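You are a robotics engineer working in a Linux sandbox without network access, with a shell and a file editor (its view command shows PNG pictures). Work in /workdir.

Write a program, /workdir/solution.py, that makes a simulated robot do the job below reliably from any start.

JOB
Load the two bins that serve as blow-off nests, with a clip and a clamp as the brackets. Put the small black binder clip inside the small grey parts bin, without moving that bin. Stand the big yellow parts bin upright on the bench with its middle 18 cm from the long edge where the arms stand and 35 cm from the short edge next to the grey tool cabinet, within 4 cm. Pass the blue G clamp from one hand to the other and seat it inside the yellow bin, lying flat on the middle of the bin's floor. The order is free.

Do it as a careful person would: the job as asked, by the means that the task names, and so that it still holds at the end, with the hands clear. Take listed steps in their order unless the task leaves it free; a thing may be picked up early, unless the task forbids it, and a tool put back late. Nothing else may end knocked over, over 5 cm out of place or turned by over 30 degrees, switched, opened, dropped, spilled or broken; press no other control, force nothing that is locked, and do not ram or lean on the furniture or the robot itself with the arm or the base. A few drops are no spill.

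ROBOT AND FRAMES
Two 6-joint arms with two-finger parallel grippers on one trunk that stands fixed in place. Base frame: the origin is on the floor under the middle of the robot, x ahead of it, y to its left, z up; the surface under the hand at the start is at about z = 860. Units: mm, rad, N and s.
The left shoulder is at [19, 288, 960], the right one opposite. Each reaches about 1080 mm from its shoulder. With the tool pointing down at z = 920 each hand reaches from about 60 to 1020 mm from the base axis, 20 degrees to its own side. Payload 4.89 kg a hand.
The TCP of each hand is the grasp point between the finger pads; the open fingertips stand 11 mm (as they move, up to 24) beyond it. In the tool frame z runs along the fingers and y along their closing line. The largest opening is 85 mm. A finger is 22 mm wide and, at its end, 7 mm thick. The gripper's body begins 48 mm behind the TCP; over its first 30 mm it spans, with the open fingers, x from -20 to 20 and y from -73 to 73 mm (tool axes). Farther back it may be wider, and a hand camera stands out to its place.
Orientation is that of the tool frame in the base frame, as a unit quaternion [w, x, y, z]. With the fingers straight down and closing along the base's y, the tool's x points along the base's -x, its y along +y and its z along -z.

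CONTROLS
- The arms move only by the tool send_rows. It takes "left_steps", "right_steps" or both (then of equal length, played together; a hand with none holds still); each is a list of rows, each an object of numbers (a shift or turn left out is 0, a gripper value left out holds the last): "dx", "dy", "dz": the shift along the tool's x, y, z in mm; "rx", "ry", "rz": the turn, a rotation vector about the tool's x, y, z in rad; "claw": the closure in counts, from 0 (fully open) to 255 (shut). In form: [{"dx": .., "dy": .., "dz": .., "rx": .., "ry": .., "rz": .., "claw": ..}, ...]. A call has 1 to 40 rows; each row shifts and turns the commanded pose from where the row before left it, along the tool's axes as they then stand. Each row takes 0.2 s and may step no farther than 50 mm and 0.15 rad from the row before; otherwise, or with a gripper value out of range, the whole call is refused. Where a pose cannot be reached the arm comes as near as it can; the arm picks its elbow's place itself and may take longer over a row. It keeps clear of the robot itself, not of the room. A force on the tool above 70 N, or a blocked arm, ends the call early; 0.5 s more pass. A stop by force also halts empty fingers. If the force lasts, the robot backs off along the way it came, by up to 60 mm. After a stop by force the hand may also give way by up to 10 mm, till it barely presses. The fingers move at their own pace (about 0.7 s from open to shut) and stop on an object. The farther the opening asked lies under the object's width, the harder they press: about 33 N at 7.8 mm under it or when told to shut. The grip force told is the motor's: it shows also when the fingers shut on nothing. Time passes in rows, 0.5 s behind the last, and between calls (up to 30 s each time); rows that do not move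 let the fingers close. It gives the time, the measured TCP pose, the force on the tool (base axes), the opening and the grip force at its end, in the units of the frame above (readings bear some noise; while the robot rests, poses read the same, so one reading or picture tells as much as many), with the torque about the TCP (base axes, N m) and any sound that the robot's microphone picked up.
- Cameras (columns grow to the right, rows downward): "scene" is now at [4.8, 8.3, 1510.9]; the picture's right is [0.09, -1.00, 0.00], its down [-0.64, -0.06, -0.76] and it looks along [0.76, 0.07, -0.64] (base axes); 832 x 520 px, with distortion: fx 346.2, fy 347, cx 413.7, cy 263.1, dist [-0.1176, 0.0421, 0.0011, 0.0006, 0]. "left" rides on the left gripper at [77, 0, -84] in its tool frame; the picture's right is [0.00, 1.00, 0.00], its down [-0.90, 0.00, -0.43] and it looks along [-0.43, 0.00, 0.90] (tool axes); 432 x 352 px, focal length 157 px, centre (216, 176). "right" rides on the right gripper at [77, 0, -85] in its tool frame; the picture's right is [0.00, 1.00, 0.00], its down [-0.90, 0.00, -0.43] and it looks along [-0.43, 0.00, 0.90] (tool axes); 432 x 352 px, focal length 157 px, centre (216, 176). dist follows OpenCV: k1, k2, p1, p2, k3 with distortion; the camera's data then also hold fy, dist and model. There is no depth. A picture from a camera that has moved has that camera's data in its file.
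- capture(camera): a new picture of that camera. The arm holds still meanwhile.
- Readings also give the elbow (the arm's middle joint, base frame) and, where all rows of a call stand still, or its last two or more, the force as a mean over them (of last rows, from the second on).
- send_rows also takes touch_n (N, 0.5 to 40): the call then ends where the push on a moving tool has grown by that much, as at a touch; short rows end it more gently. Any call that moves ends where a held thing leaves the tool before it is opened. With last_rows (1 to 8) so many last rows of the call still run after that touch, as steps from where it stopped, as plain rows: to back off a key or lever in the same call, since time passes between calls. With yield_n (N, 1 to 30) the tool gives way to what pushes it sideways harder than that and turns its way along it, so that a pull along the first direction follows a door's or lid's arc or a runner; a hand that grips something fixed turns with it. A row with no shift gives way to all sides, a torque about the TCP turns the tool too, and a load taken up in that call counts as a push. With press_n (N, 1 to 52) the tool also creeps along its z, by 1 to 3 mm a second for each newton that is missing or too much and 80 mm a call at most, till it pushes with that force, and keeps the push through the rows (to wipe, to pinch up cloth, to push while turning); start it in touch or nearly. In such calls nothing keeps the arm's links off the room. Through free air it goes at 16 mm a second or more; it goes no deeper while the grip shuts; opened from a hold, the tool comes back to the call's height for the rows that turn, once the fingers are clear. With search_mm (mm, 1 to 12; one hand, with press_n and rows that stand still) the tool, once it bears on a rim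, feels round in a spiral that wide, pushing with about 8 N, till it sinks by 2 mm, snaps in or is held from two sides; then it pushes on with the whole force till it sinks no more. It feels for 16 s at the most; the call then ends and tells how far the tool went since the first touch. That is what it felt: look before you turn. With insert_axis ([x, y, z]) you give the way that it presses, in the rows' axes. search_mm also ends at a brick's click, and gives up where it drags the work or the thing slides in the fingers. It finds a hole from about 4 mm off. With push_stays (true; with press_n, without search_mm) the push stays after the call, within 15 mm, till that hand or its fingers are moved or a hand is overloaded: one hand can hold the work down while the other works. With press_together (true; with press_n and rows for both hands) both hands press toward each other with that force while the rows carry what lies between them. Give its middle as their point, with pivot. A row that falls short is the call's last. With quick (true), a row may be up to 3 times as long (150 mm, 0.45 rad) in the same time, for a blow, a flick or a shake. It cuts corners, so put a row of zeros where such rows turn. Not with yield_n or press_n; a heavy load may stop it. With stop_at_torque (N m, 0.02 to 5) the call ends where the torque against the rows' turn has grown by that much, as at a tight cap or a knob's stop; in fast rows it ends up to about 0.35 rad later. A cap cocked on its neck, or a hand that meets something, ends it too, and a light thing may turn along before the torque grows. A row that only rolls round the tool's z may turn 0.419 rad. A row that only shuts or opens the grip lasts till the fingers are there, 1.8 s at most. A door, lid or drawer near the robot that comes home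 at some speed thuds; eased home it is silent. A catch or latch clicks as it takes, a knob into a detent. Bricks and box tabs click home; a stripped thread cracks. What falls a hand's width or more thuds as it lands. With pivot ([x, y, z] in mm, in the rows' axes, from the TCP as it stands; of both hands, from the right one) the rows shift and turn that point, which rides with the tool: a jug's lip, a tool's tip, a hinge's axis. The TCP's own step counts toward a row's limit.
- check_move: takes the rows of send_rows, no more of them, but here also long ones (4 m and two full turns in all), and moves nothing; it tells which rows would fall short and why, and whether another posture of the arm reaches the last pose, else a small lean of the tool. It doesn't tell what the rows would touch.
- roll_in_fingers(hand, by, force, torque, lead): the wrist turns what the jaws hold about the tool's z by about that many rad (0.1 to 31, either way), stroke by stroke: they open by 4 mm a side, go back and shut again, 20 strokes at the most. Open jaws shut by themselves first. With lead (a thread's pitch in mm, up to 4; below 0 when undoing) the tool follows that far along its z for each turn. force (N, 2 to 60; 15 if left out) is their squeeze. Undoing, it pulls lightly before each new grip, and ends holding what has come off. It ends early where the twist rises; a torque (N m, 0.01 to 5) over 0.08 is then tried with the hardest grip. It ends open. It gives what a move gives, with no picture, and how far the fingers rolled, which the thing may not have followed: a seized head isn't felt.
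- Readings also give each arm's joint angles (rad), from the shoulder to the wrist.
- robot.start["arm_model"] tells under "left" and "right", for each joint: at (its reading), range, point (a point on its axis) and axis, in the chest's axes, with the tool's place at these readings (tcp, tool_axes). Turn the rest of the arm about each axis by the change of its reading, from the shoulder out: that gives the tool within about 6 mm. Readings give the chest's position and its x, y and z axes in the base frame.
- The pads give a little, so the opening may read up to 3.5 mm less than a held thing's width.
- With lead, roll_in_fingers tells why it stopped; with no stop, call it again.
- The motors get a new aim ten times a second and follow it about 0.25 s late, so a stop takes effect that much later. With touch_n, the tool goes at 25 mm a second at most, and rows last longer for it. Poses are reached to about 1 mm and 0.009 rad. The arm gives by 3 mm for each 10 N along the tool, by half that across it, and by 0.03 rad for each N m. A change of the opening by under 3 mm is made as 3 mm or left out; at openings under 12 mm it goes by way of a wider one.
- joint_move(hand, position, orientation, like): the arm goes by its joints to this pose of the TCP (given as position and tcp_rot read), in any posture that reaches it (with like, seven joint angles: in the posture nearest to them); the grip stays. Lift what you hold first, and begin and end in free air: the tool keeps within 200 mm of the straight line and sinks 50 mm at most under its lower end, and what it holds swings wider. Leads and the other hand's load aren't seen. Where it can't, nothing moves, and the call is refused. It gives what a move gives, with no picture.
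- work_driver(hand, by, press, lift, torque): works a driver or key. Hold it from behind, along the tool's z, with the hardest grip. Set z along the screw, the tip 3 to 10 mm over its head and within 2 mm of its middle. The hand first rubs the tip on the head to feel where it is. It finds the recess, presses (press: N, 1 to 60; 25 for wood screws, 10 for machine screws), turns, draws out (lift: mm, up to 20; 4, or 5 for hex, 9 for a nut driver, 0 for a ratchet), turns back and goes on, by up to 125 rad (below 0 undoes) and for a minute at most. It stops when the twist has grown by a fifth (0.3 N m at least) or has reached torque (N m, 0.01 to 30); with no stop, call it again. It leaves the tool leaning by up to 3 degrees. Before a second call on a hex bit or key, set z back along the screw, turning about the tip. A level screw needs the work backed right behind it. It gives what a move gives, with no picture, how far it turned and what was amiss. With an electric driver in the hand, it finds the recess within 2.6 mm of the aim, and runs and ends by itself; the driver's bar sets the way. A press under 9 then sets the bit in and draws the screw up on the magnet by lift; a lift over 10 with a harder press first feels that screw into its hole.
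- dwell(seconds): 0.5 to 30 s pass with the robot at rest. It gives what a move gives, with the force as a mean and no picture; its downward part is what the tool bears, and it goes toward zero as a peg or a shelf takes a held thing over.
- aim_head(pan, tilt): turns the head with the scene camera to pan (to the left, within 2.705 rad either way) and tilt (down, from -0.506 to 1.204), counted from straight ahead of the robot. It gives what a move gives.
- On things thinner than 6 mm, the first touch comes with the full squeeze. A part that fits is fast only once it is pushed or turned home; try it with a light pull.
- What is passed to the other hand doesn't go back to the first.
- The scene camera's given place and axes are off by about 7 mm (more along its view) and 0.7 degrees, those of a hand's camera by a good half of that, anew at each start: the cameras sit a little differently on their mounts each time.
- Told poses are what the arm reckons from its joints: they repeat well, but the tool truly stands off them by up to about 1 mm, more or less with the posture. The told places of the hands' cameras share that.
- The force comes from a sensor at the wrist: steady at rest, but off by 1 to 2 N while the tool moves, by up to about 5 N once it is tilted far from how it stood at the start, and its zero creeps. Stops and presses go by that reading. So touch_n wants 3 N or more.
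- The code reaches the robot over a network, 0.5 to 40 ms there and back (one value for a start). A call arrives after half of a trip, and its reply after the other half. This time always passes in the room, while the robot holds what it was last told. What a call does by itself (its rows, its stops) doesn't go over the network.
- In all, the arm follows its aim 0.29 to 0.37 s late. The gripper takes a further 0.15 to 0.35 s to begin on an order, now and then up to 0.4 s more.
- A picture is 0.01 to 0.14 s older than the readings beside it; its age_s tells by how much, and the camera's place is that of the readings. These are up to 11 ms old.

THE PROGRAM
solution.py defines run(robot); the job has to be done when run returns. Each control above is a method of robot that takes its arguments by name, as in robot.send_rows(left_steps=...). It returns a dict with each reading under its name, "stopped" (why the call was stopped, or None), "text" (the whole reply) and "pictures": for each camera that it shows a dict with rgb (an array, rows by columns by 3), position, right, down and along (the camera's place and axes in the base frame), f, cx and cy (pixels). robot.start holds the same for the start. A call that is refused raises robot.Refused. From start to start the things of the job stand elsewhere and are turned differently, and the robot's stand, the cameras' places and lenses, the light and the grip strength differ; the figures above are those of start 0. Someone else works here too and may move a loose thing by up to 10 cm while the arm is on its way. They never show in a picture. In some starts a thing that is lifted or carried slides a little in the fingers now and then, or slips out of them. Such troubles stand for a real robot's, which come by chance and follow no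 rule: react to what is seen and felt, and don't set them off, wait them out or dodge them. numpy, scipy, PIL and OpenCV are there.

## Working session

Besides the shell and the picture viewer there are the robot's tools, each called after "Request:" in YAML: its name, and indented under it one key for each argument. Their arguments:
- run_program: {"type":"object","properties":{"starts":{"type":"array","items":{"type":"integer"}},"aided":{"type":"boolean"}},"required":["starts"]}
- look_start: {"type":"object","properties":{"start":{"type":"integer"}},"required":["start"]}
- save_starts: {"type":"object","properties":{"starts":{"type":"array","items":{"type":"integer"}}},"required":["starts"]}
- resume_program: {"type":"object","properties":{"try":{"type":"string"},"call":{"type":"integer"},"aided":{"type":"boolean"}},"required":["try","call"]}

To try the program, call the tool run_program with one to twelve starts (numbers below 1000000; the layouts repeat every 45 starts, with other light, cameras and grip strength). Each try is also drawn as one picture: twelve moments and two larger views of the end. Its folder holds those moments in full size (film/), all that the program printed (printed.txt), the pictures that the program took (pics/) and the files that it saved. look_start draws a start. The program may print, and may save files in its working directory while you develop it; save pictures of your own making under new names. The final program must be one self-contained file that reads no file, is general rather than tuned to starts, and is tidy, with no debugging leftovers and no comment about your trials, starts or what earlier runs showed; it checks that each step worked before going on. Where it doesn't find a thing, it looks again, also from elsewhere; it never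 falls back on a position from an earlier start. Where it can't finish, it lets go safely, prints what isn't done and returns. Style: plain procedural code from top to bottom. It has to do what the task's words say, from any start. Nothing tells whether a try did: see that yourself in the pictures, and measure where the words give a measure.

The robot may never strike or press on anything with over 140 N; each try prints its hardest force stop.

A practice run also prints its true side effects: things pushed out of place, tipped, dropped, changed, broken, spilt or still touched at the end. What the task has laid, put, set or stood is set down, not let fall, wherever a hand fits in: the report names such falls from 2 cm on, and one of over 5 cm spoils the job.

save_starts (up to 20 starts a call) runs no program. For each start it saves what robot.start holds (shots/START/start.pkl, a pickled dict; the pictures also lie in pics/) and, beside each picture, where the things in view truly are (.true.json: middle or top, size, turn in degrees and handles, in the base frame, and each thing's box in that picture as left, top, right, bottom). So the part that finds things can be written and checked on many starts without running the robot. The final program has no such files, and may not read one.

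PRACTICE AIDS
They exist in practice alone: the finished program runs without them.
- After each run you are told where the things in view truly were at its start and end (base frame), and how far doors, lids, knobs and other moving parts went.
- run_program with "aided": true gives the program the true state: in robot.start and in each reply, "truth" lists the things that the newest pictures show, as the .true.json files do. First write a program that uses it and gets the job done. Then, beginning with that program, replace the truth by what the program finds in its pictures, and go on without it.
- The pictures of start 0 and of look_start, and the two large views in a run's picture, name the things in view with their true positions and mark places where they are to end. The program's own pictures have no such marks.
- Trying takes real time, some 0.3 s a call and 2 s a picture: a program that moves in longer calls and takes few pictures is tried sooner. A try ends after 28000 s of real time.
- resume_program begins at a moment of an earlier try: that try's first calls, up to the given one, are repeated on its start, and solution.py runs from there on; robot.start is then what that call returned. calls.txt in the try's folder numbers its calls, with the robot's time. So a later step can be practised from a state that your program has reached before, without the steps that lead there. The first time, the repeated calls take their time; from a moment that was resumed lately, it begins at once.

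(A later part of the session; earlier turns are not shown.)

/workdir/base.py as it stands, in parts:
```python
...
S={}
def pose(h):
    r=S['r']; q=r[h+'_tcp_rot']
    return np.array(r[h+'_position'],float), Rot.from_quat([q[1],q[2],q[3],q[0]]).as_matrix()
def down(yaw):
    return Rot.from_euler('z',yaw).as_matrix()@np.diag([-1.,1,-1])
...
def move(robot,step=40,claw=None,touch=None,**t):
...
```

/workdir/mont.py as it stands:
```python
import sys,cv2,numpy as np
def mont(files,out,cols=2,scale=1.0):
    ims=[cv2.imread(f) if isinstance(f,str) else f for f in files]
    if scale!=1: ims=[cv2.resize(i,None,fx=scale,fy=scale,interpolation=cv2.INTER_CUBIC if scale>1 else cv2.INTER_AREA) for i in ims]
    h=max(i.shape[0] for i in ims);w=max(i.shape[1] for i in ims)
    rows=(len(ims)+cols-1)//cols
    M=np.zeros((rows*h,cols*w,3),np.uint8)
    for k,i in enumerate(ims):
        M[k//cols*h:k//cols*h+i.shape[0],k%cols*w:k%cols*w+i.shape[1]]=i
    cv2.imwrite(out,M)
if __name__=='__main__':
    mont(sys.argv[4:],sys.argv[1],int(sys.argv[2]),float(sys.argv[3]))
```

View /workdir/v/a.png

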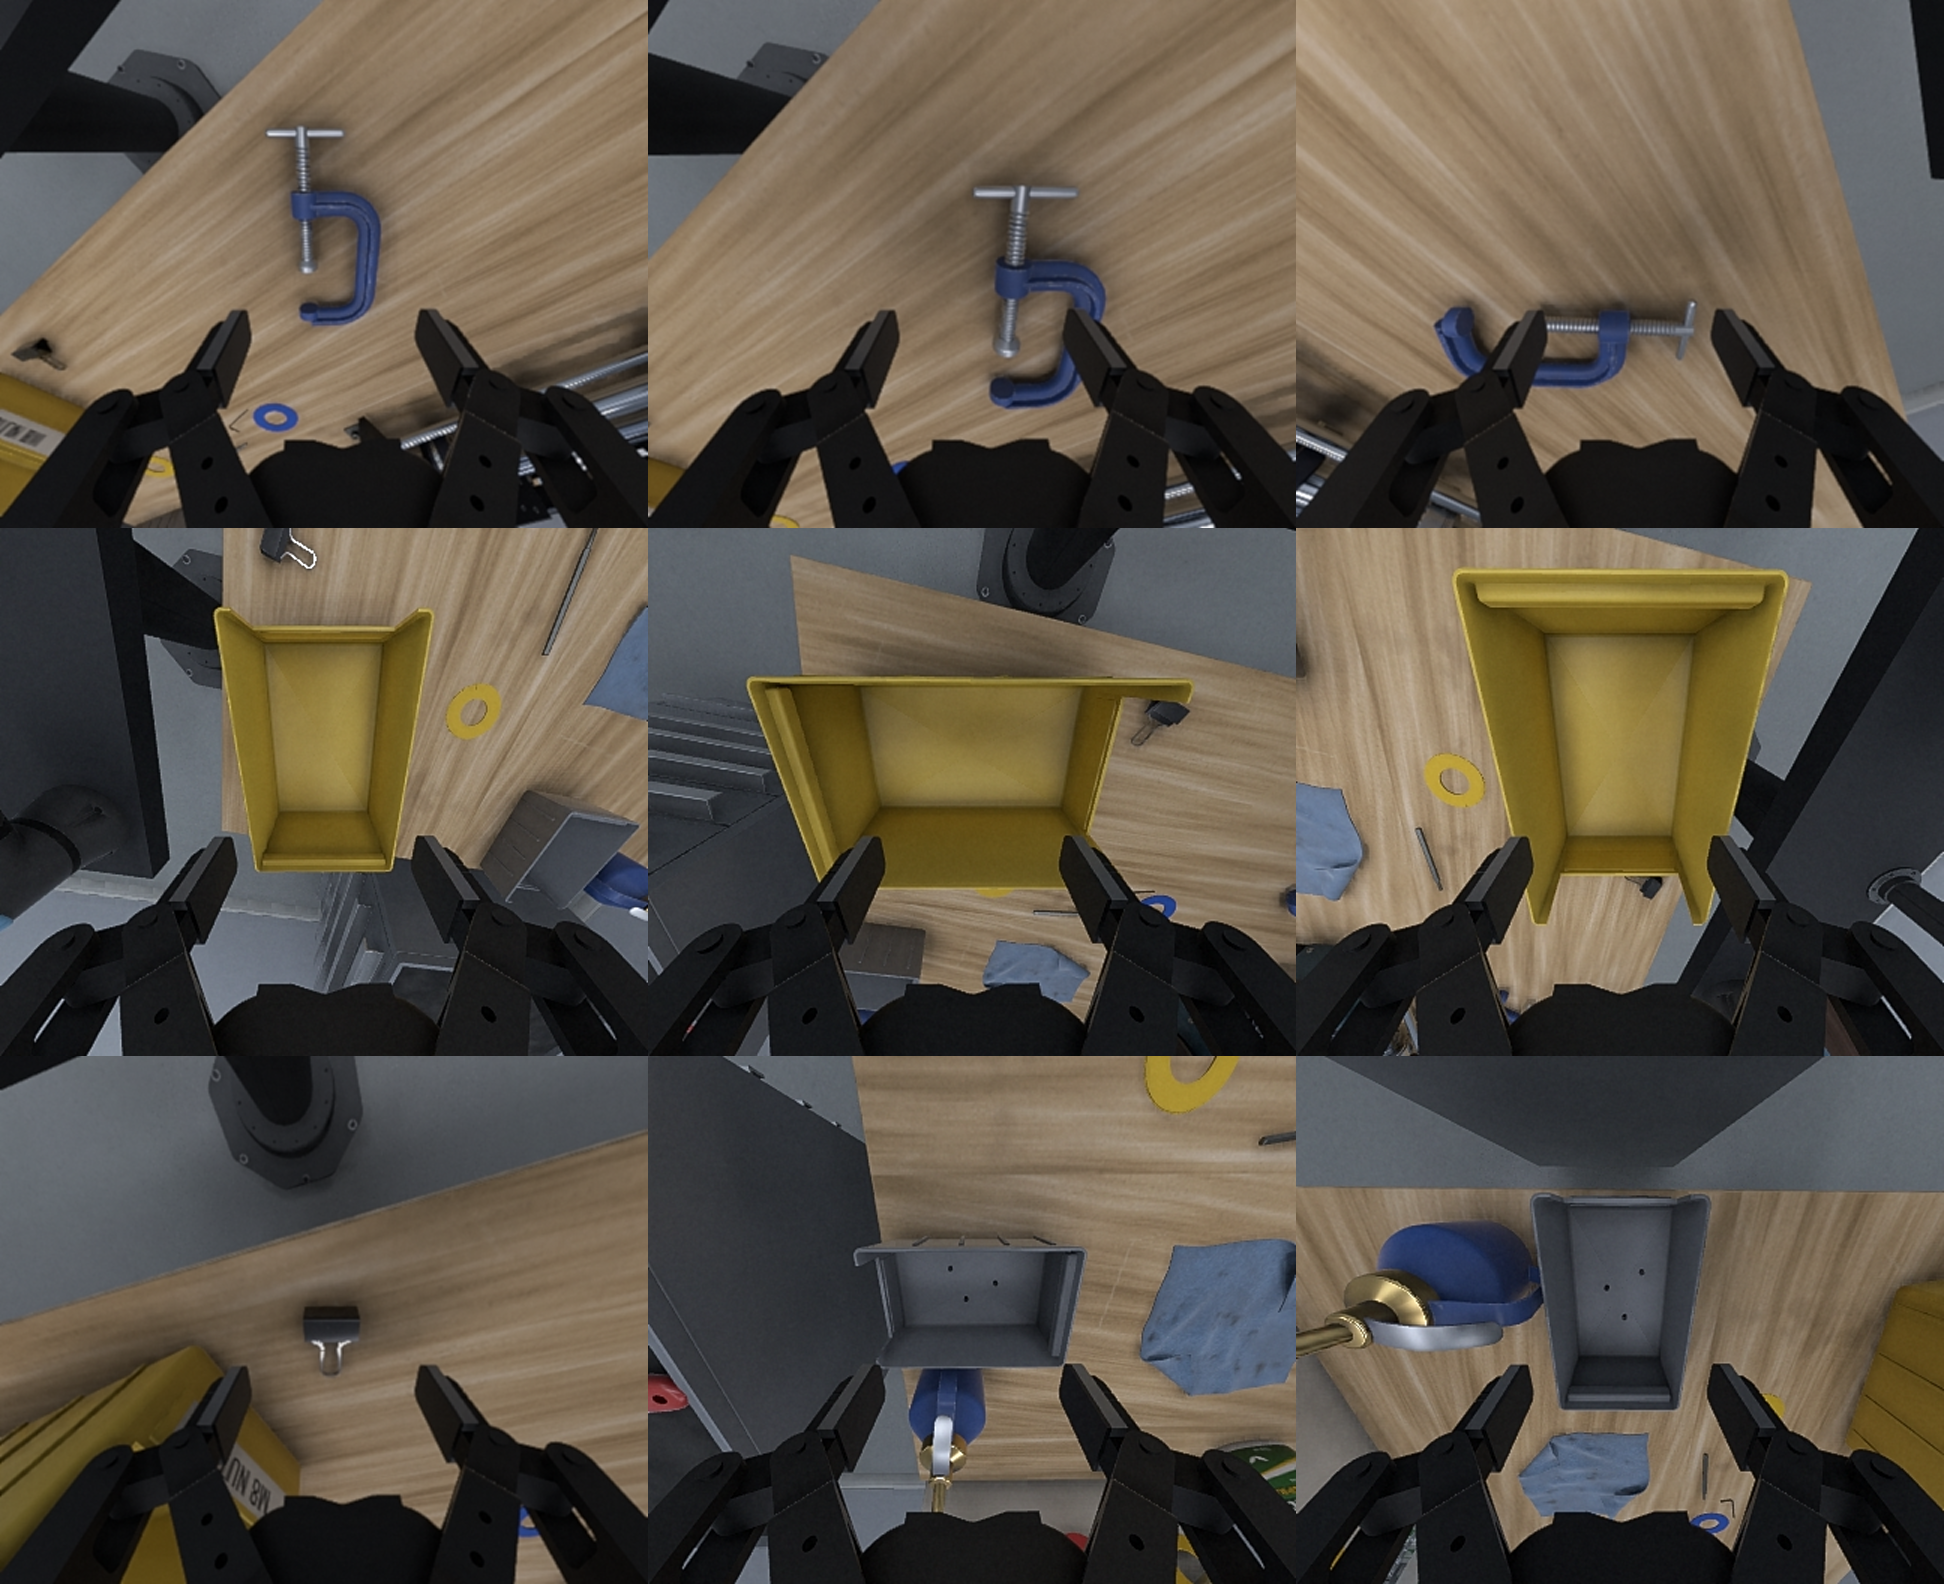

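View /workdir/v/b.png

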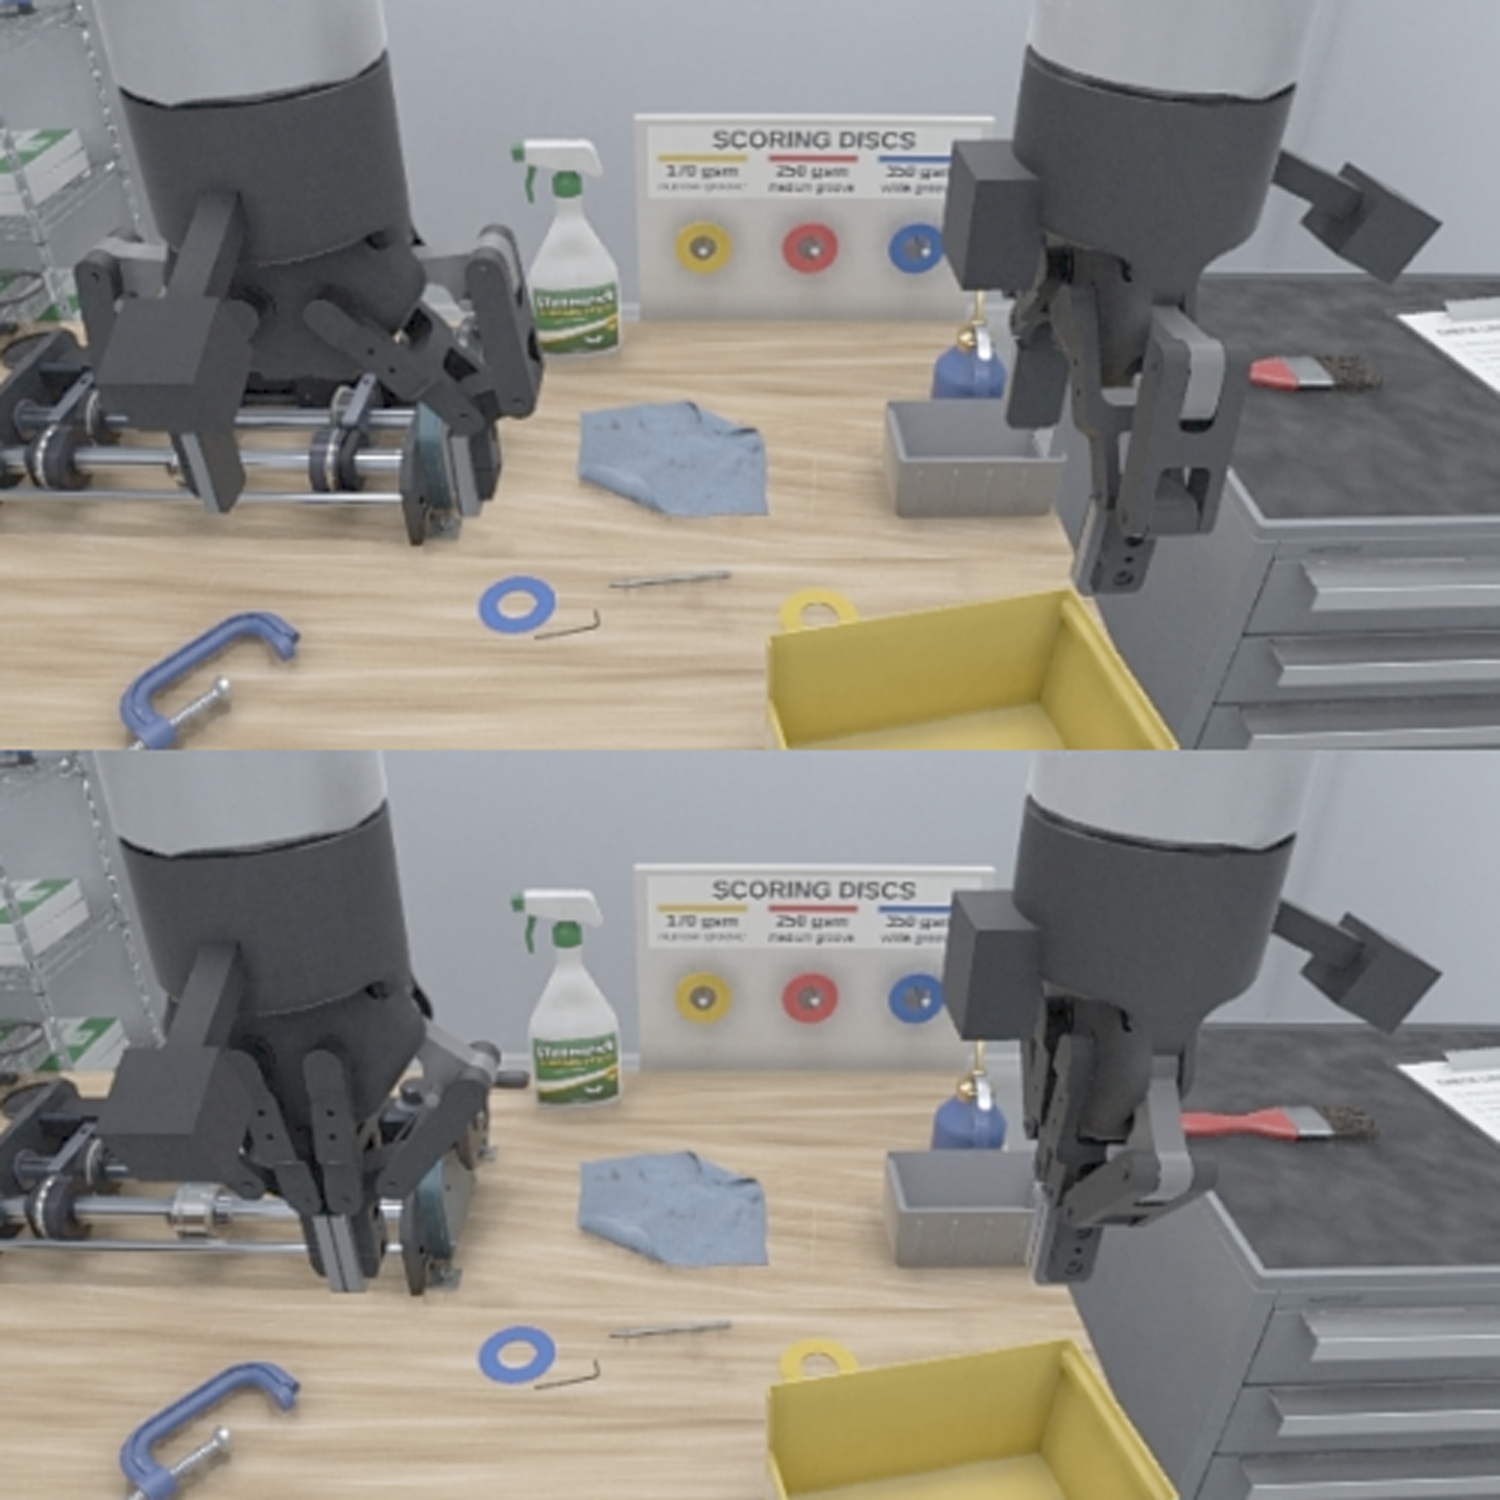

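```bash
cd /workdir; cat > geo.py <<'E'
import numpy as np, cv2, json, pickle
def loadpic(path):
    p=json.load(open(path.replace('.png','.json')))
    for k in ('position','right','down','along','dist'):
        if k in p: p[k]=np.array(p[k],float)
    p['rgb']=cv2.imread(path)[:,:,::-1].copy()
    return p
def project(p,X):
    X=np.asarray(X,float); d=X-p['position']
    z=d@p['along']; x=d@p['right']/z; y=d@p['down']/z
    if 'dist' in p:
        k1,k2,p1,p2,k3=p['dist']; r2=x*x+y*y; g=1+k1*r2+k2*r2*r2+k3*r2**3
        x,y=x*g+2*p1*x*y+p2*(r2+2*x*x), y*g+p1*(r2+2*y*y)+2*p2*x*y
    return np.stack([p['f']*x+p['cx'],p.get('fy',p['f'])*y+p['cy']],-1)
def ray(p,uv):
    uv=np.asarray(uv,float).reshape(-1,1,2)
    K=np.array([[p['f'],0,p['cx']],[0,p.get('fy',p['f']),p['cy']],[0,0,1]])
    n=cv2.undistortPointsIter(uv,K,np.array(p.get('dist',np.zeros(5))),None,None,(3,30,1e-6)).reshape(-1,2)
    return n[:,:1]*p['right']+n[:,1:]*p['down']+p['along']
def onplane(p,uv,z):
    d=ray(p,uv); return p['position']+d*((z-p['position'][2])/d[:,2])[:,None]
def tri(obs):
    A=np.zeros((3,3));b=np.zeros(3)
    for p,uv in obs:
        d=ray(p,uv)[0];d/=np.linalg.norm(d);M=np.eye(3)-np.outer(d,d);A+=M;b+=M@p['position']
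    return np.linalg.solve(A,b)
def ortho(p,o,ex,ey,xr,yr,s=4,grid=10,gamma=1):
    xs=np.arange(xr[0],xr[1],1/s);ys=np.arange(yr[1],yr[0],-1/s)
    X=np.array(o,float)+xs[None,:,None]*np.array(ex)+ys[:,None,None]*np.array(ey)
    uv=project(p,X).astype(np.float32)
    im=cv2.remap(p['rgb'][:,:,::-1],uv[...,0],uv[...,1],cv2.INTER_CUBIC)
    im=(255*(im/255.)**gamma).astype('uint8')
    if grid:
        g=im.copy()
        for x in range(int(np.ceil(xr[0]/grid))*grid,xr[1],grid):
            cv2.line(g,(int((x-xr[0])*s),0),(int((x-xr[0])*s),9999),(0,0,255) if x%(5*grid)==0 else (255,255,255),1)
        for y in range(int(np.ceil(yr[0]/grid))*grid,yr[1],grid):
            cv2.line(g,(0,int((yr[1]-y)*s)),(9999,int((yr[1]-y)*s)),(0,0,255) if y%(5*grid)==0 else (255,255,255),1)
        im=cv2.addWeighted(im,.7,g,.3,0)
        for x in range(int(np.ceil(xr[0]/grid/5))*grid*5,xr[1],grid*5): cv2.putText(im,str(x),(int((x-xr[0])*s),12),0,.45,(0,255,0))
        for y in range(int(np.ceil(yr[0]/grid/5))*grid*5,yr[1],grid*5): cv2.putText(im,str(y),(0,int((yr[1]-y)*s)),0,.45,(0,255,0))
    return im
def axes(deg):
    a=np.radians(deg);return np.array([np.cos(a),np.sin(a),0]),np.array([-np.sin(a),np.cos(a),0])
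E
python3 - <<'E'
from geo import *; from mont import mont
P='runs/003_start0/pics/'
ex,ey=axes(-37)
ims=[ortho(loadpic(P+n+'.png'),[550,416,873],ex,ey,(-115,115),(-65,65),4) for n in ('002_left','006_left','009_left')]
p=loadpic(P+'027_scene.png')
ims.append(ortho(p,[300,-130,1300],[0,-1,0],[0,0,1],(-100,130),(-40,160),4,gamma=.55))
mont(ims,'v/a.png',2)
E
```

```text
(no output)
```

View /workdir/v/a.png

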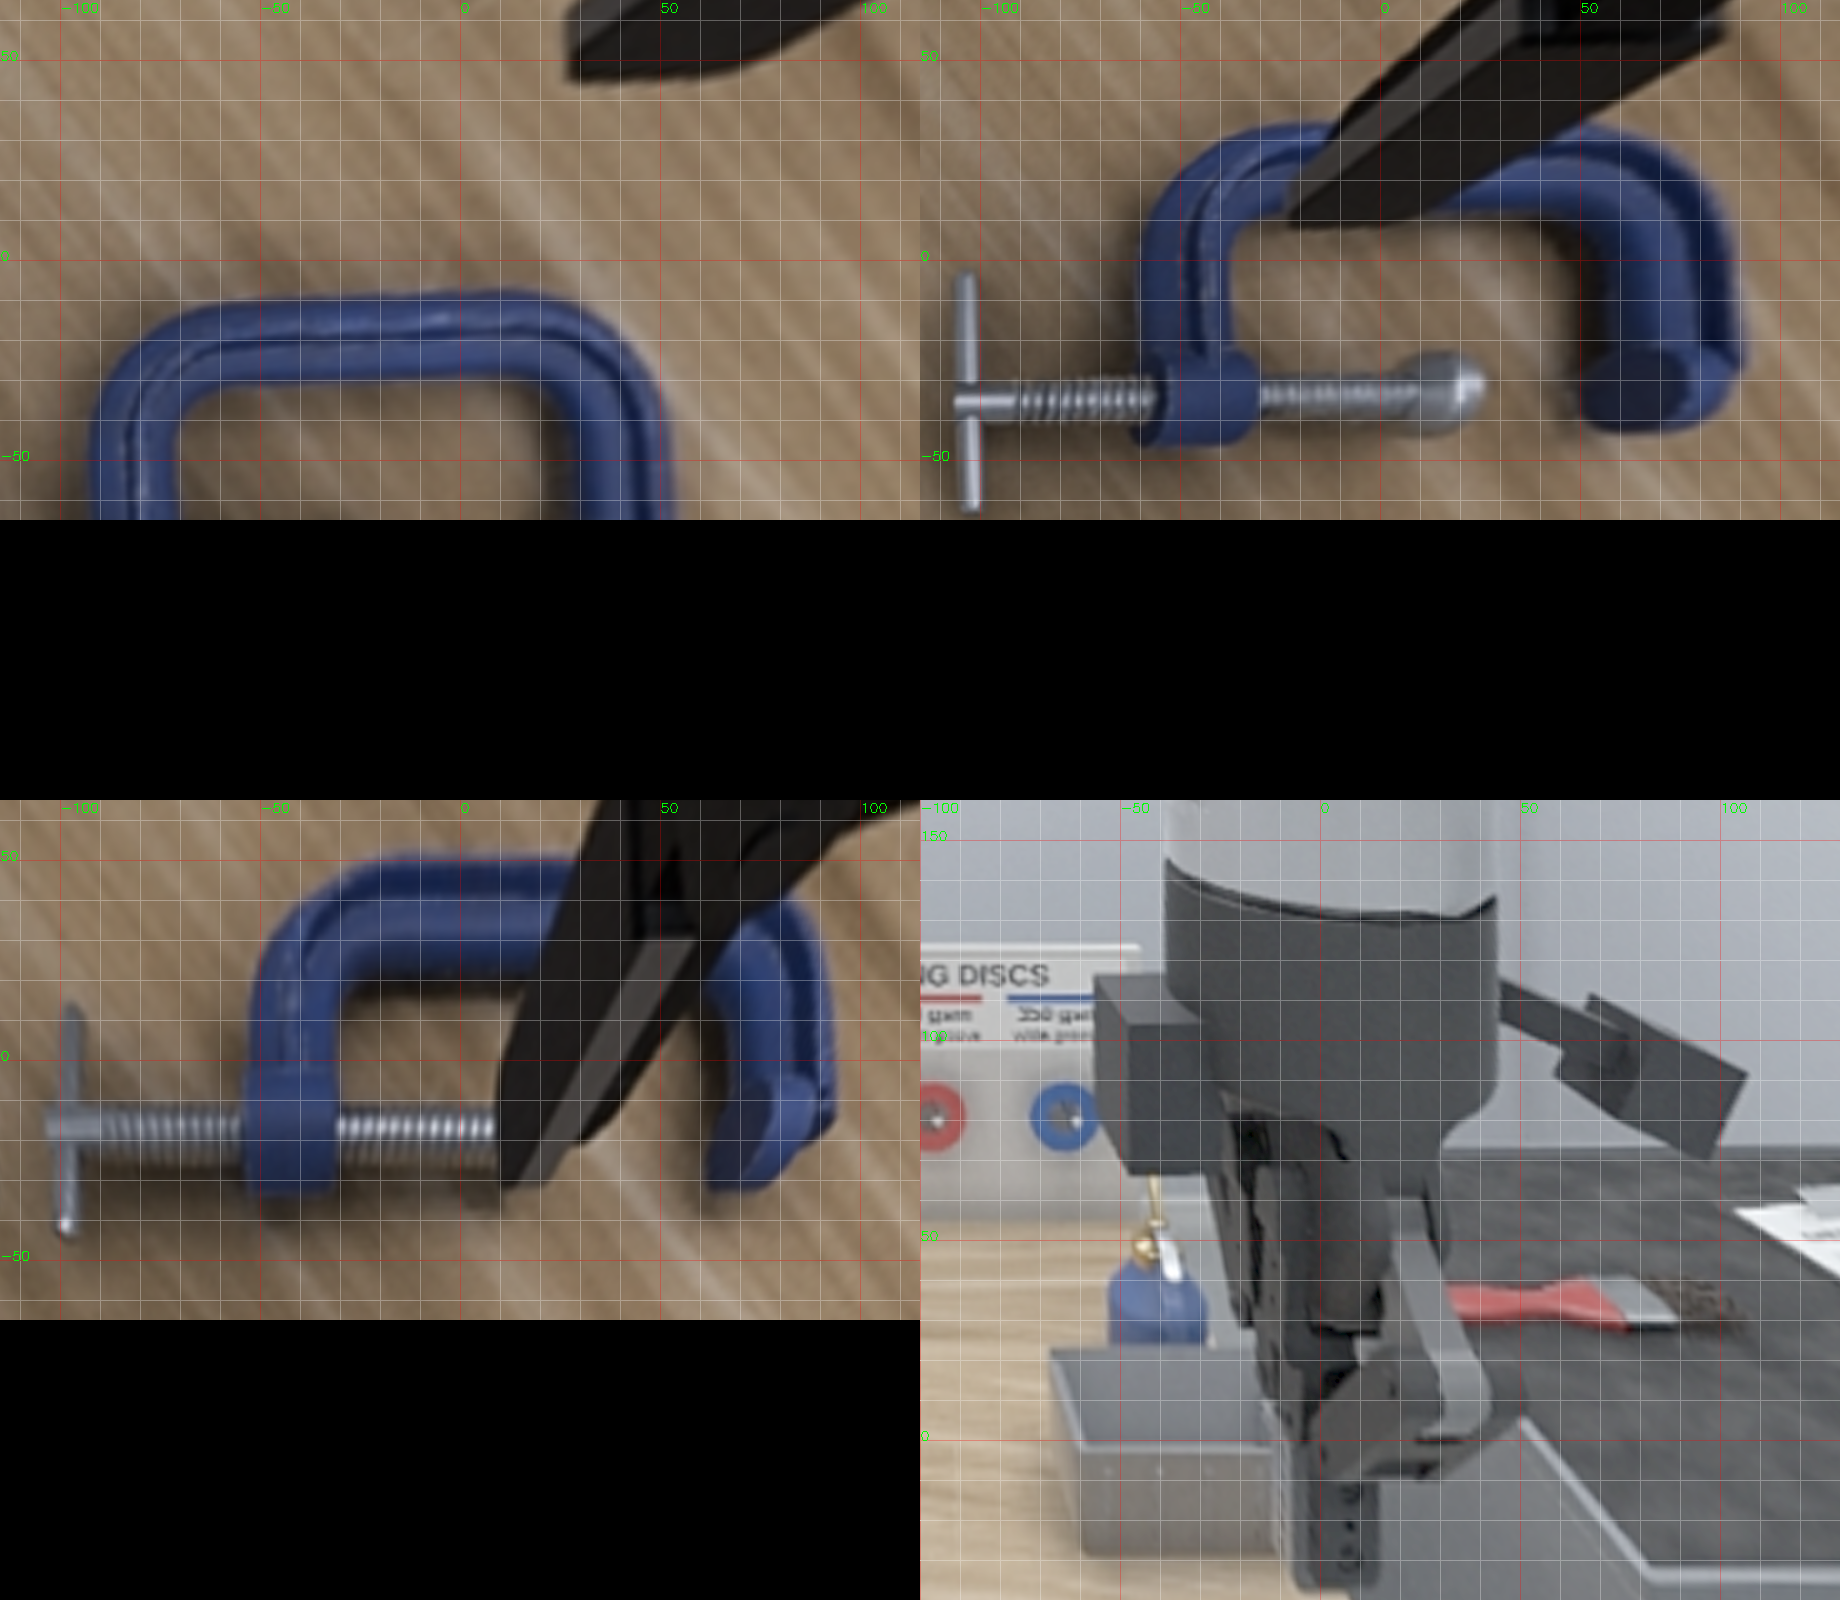

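```bash
cd /workdir; python3 - <<'E'
import pickle,os
for n in ('clampA','binA','clampB','binB','clampC','clipA'):
    r=pickle.load(open(f'runs/003_start0/{n}.pkl','rb'))
    print(n,r['time'],[(t['centre'],t['yaw']) for t in r['truth'] if t['name']=='g clamp'])
print(r.keys())
for s in range(0,30,2):
    if s==14: continue
    st=pickle.load(open(f'shots/{s}/start.pkl','rb'))
    import numpy as np
    from scipy.spatial.transform import Rotation as Rot
    out=[]
    for h in ('left','right'):
        p=st['pictures'][h]; q=st[h+'_tcp_rot'];R=Rot.from_quat(q[1:]+q[:1]).as_matrix()
        out.append((p['f'],p['cx'],p['cy'],p.get('dist'),p['rgb'].shape[:2],np.round(R.T@(p['position']-st[h+'_position']),1).tolist(),np.round(R.T@p['along'],3).tolist()))
    print(s,out,st['pictures']['scene']['f'])
E
python3 mont.py v/a.png 4 1 shots/{1,2,3,4,5,6,7,8}/pics/000_{left,right}.png
```

```text
Traceback (most recent call last):
  File "<stdin>", line 4, in <module>
KeyError: 'time'
```

View /workdir/v/a.png

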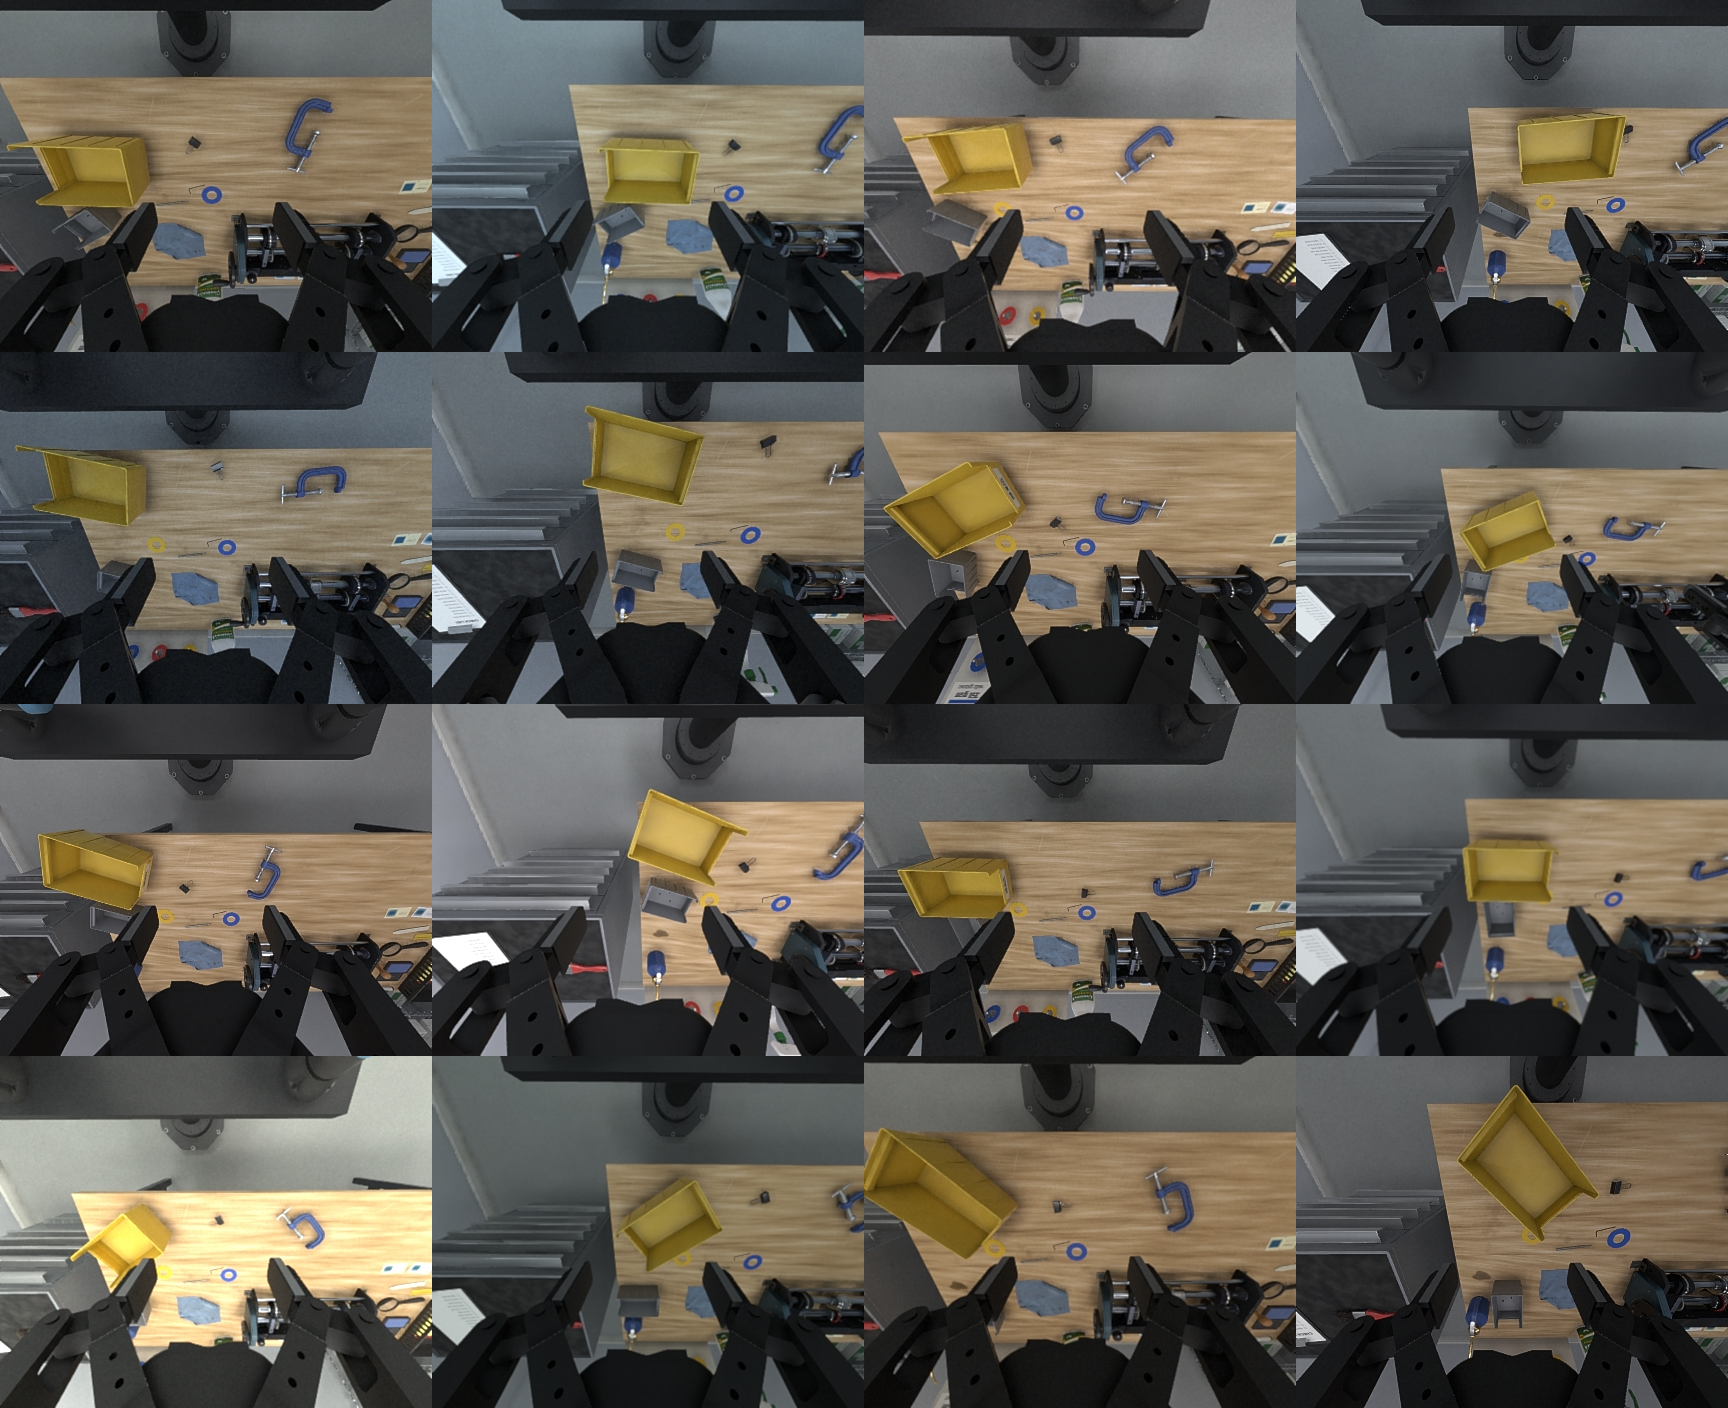

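```bash
cd /workdir; python3 - <<'E'
import pickle,os
import numpy as np
from scipy.spatial.transform import Rotation as Rot
for n in ('clampA','binA','clampB','binB','clampC','clipA'):
    r=pickle.load(open(f'runs/003_start0/{n}.pkl','rb'))
    print(n,[(t['centre'],t['yaw']) for t in r['truth'] if t['name']=='g clamp'])
print(r.keys(), r['text'])
for s in range(0,30,3):
    if s==14: continue
    st=pickle.load(open(f'shots/{s}/start.pkl','rb'))
    out=[]
    for h in ('left','right'):
        p=st['pictures'][h]; q=st[h+'_tcp_rot'];R=Rot.from_quat(q[1:]+q[:1]).as_matrix()
        out.append((p['f'],p['cx'],p['cy'],p.get('dist'),p['rgb'].shape[:2],np.round(R.T@(p['position']-st[h+'_position']),1).tolist(),np.round(R.T@p['along'],3).tolist()))
    print(s,out,st['pictures']['scene']['f'])
E
```

```text
clampA [([476.0, 394.0, 873.0], -35.0)]
binA [([476.0, 394.0, 873.0], -35.0)]
clampB [([550.0, 416.0, 873.0], -37.0)]
binB [([550.0, 416.0, 873.0], -37.0)]
clampC [([550.0, 416.0, 873.0], -37.0)]
clipA [([550.0, 416.0, 873.0], -37.0)]
dict_keys(['stopped', 'text', 'taken', 'truth', 'pictures']) taken
0 [(157.0, 216.0, 176.0, None, (352, 432), [76.9, 0.0, -83.4], [-0.432, 0.0, 0.902]), (157.0, 216.0, 176.0, None, (352, 432), [76.5, 0.4, -83.8], [-0.431, 0.0, 0.902])] 346.2
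3 [(157.0, 216.0, 176.0, None, (352, 432), [76.8, 0.1, -83.5], [-0.43, -0.002, 0.903]), (157.0, 216.0, 176.0, None, (352, 432), [75.9, 0.1, -80.7], [-0.43, -0.001, 0.903])] 417.2
6 [(157.0, 216.0, 176.0, None, (352, 432), [76.8, -0.2, -83.7], [-0.43, 0.002, 0.903]), (157.0, 216.0, 176.0, None, (352, 432), [76.0, 0.2, -83.7], [-0.429, 0.002, 0.903])] 366.7
9 [(157.0, 216.0, 176.0, None, (352, 432), [76.9, 0.2, -84.0], [-0.429, -0.002, 0.903]), (157.0, 216.0, 176.0, None, (352, 432), [77.3, -0.8, -83.8], [-0.43, -0.002, 0.903])] 437.7
12 [(157.0, 216.0, 176.0, None, (352, 432), [76.5, 0.0, -83.8], [-0.43, 0.0, 0.903]), (157.0, 216.0, 176.0, None, (352, 432), [77.3, -0.7, -83.7], [-0.43, -0.001, 0.903])] 385.5
15 [(157.0, 216.0, 176.0, None, (352, 432), [77.0, 0.0, -83.4], [-0.431, -0.0, 0.902]), (157.0, 216.0, 176.0, None, (352, 432), [76.2, -0.2, -83.6], [-0.429, 0.001, 0.903])] 367.8
18 [(157.0, 216.0, 176.0, None, (352, 432), [76.8, -0.1, -83.4], [-0.431, 0.0, 0.902]), (157.0, 216.0, 176.0, None, (352, 432), [77.5, 0.2, -83.8], [-0.429, 0.001, 0.903])] 346.1
21 [(157.0, 216.0, 176.0, None, (352, 432), [76.9, 0.0, -83.7], [-0.431, -0.0, 0.902]), (157.0, 216.0, 176.0, None, (352, 432), [77.2, -0.7, -83.5], [-0.43, -0.0, 0.903])] 369.3
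24 [(157.0, 216.0, 176.0, None, (352, 432), [76.6, 0.0, -83.7], [-0.433, 0.001, 0.901]), (157.0, 216.0, 176.0, None, (352, 432), [77.5, 0.4, -83.8], [-0.432, 0.001, 0.902])] 347.6
27 [(157.0, 216.0, 176.0, None, (352, 432), [76.8, 0.2, -83.7], [-0.43, -0.0, 0.903]), (157.0, 216.0, 176.0, None, (352, 432), [77.0, -0.7, -83.7], [-0.429, 0.0, 0.903])] 480.9
```

```bash
cd /workdir; cat base.py > solution.py; cat >> solution.py <<'E'
def run(robot):
    S['r']=robot.start
    D=[]
    def shot(c):
        r=robot.capture(camera=c); p=r['pictures'][c]
        if c!='scene': p['tcp']=pose(c)
        p['name']=c; p['truth']=r.get('truth'); D.append(p)
    d=lambda a: down(np.radians(a))
    move(robot,left=([450,300,1200],d(0)),right=([450,-200,1200],d(0)))
    move(robot,left=([560,330,1130],d(0)),right=([560,-150,1130],d(0)))
    shot('left');shot('right')
    move(robot,left=([540,330,1090],d(-70)),right=([560,-130,1090],d(70)))
    shot('left');shot('right')
    move(robot,left=([540,380,1110],d(70)),right=([560,-100,1110],d(-70)))
    shot('left');shot('right')
    move(robot,left=([560,330,1040],d(0)),right=([720,-200,1130],d(0)))
    shot('left');shot('right')
    pickle.dump((robot.start['truth'],D),open('D.pkl','wb'))
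E
```

```text
(no output)
```

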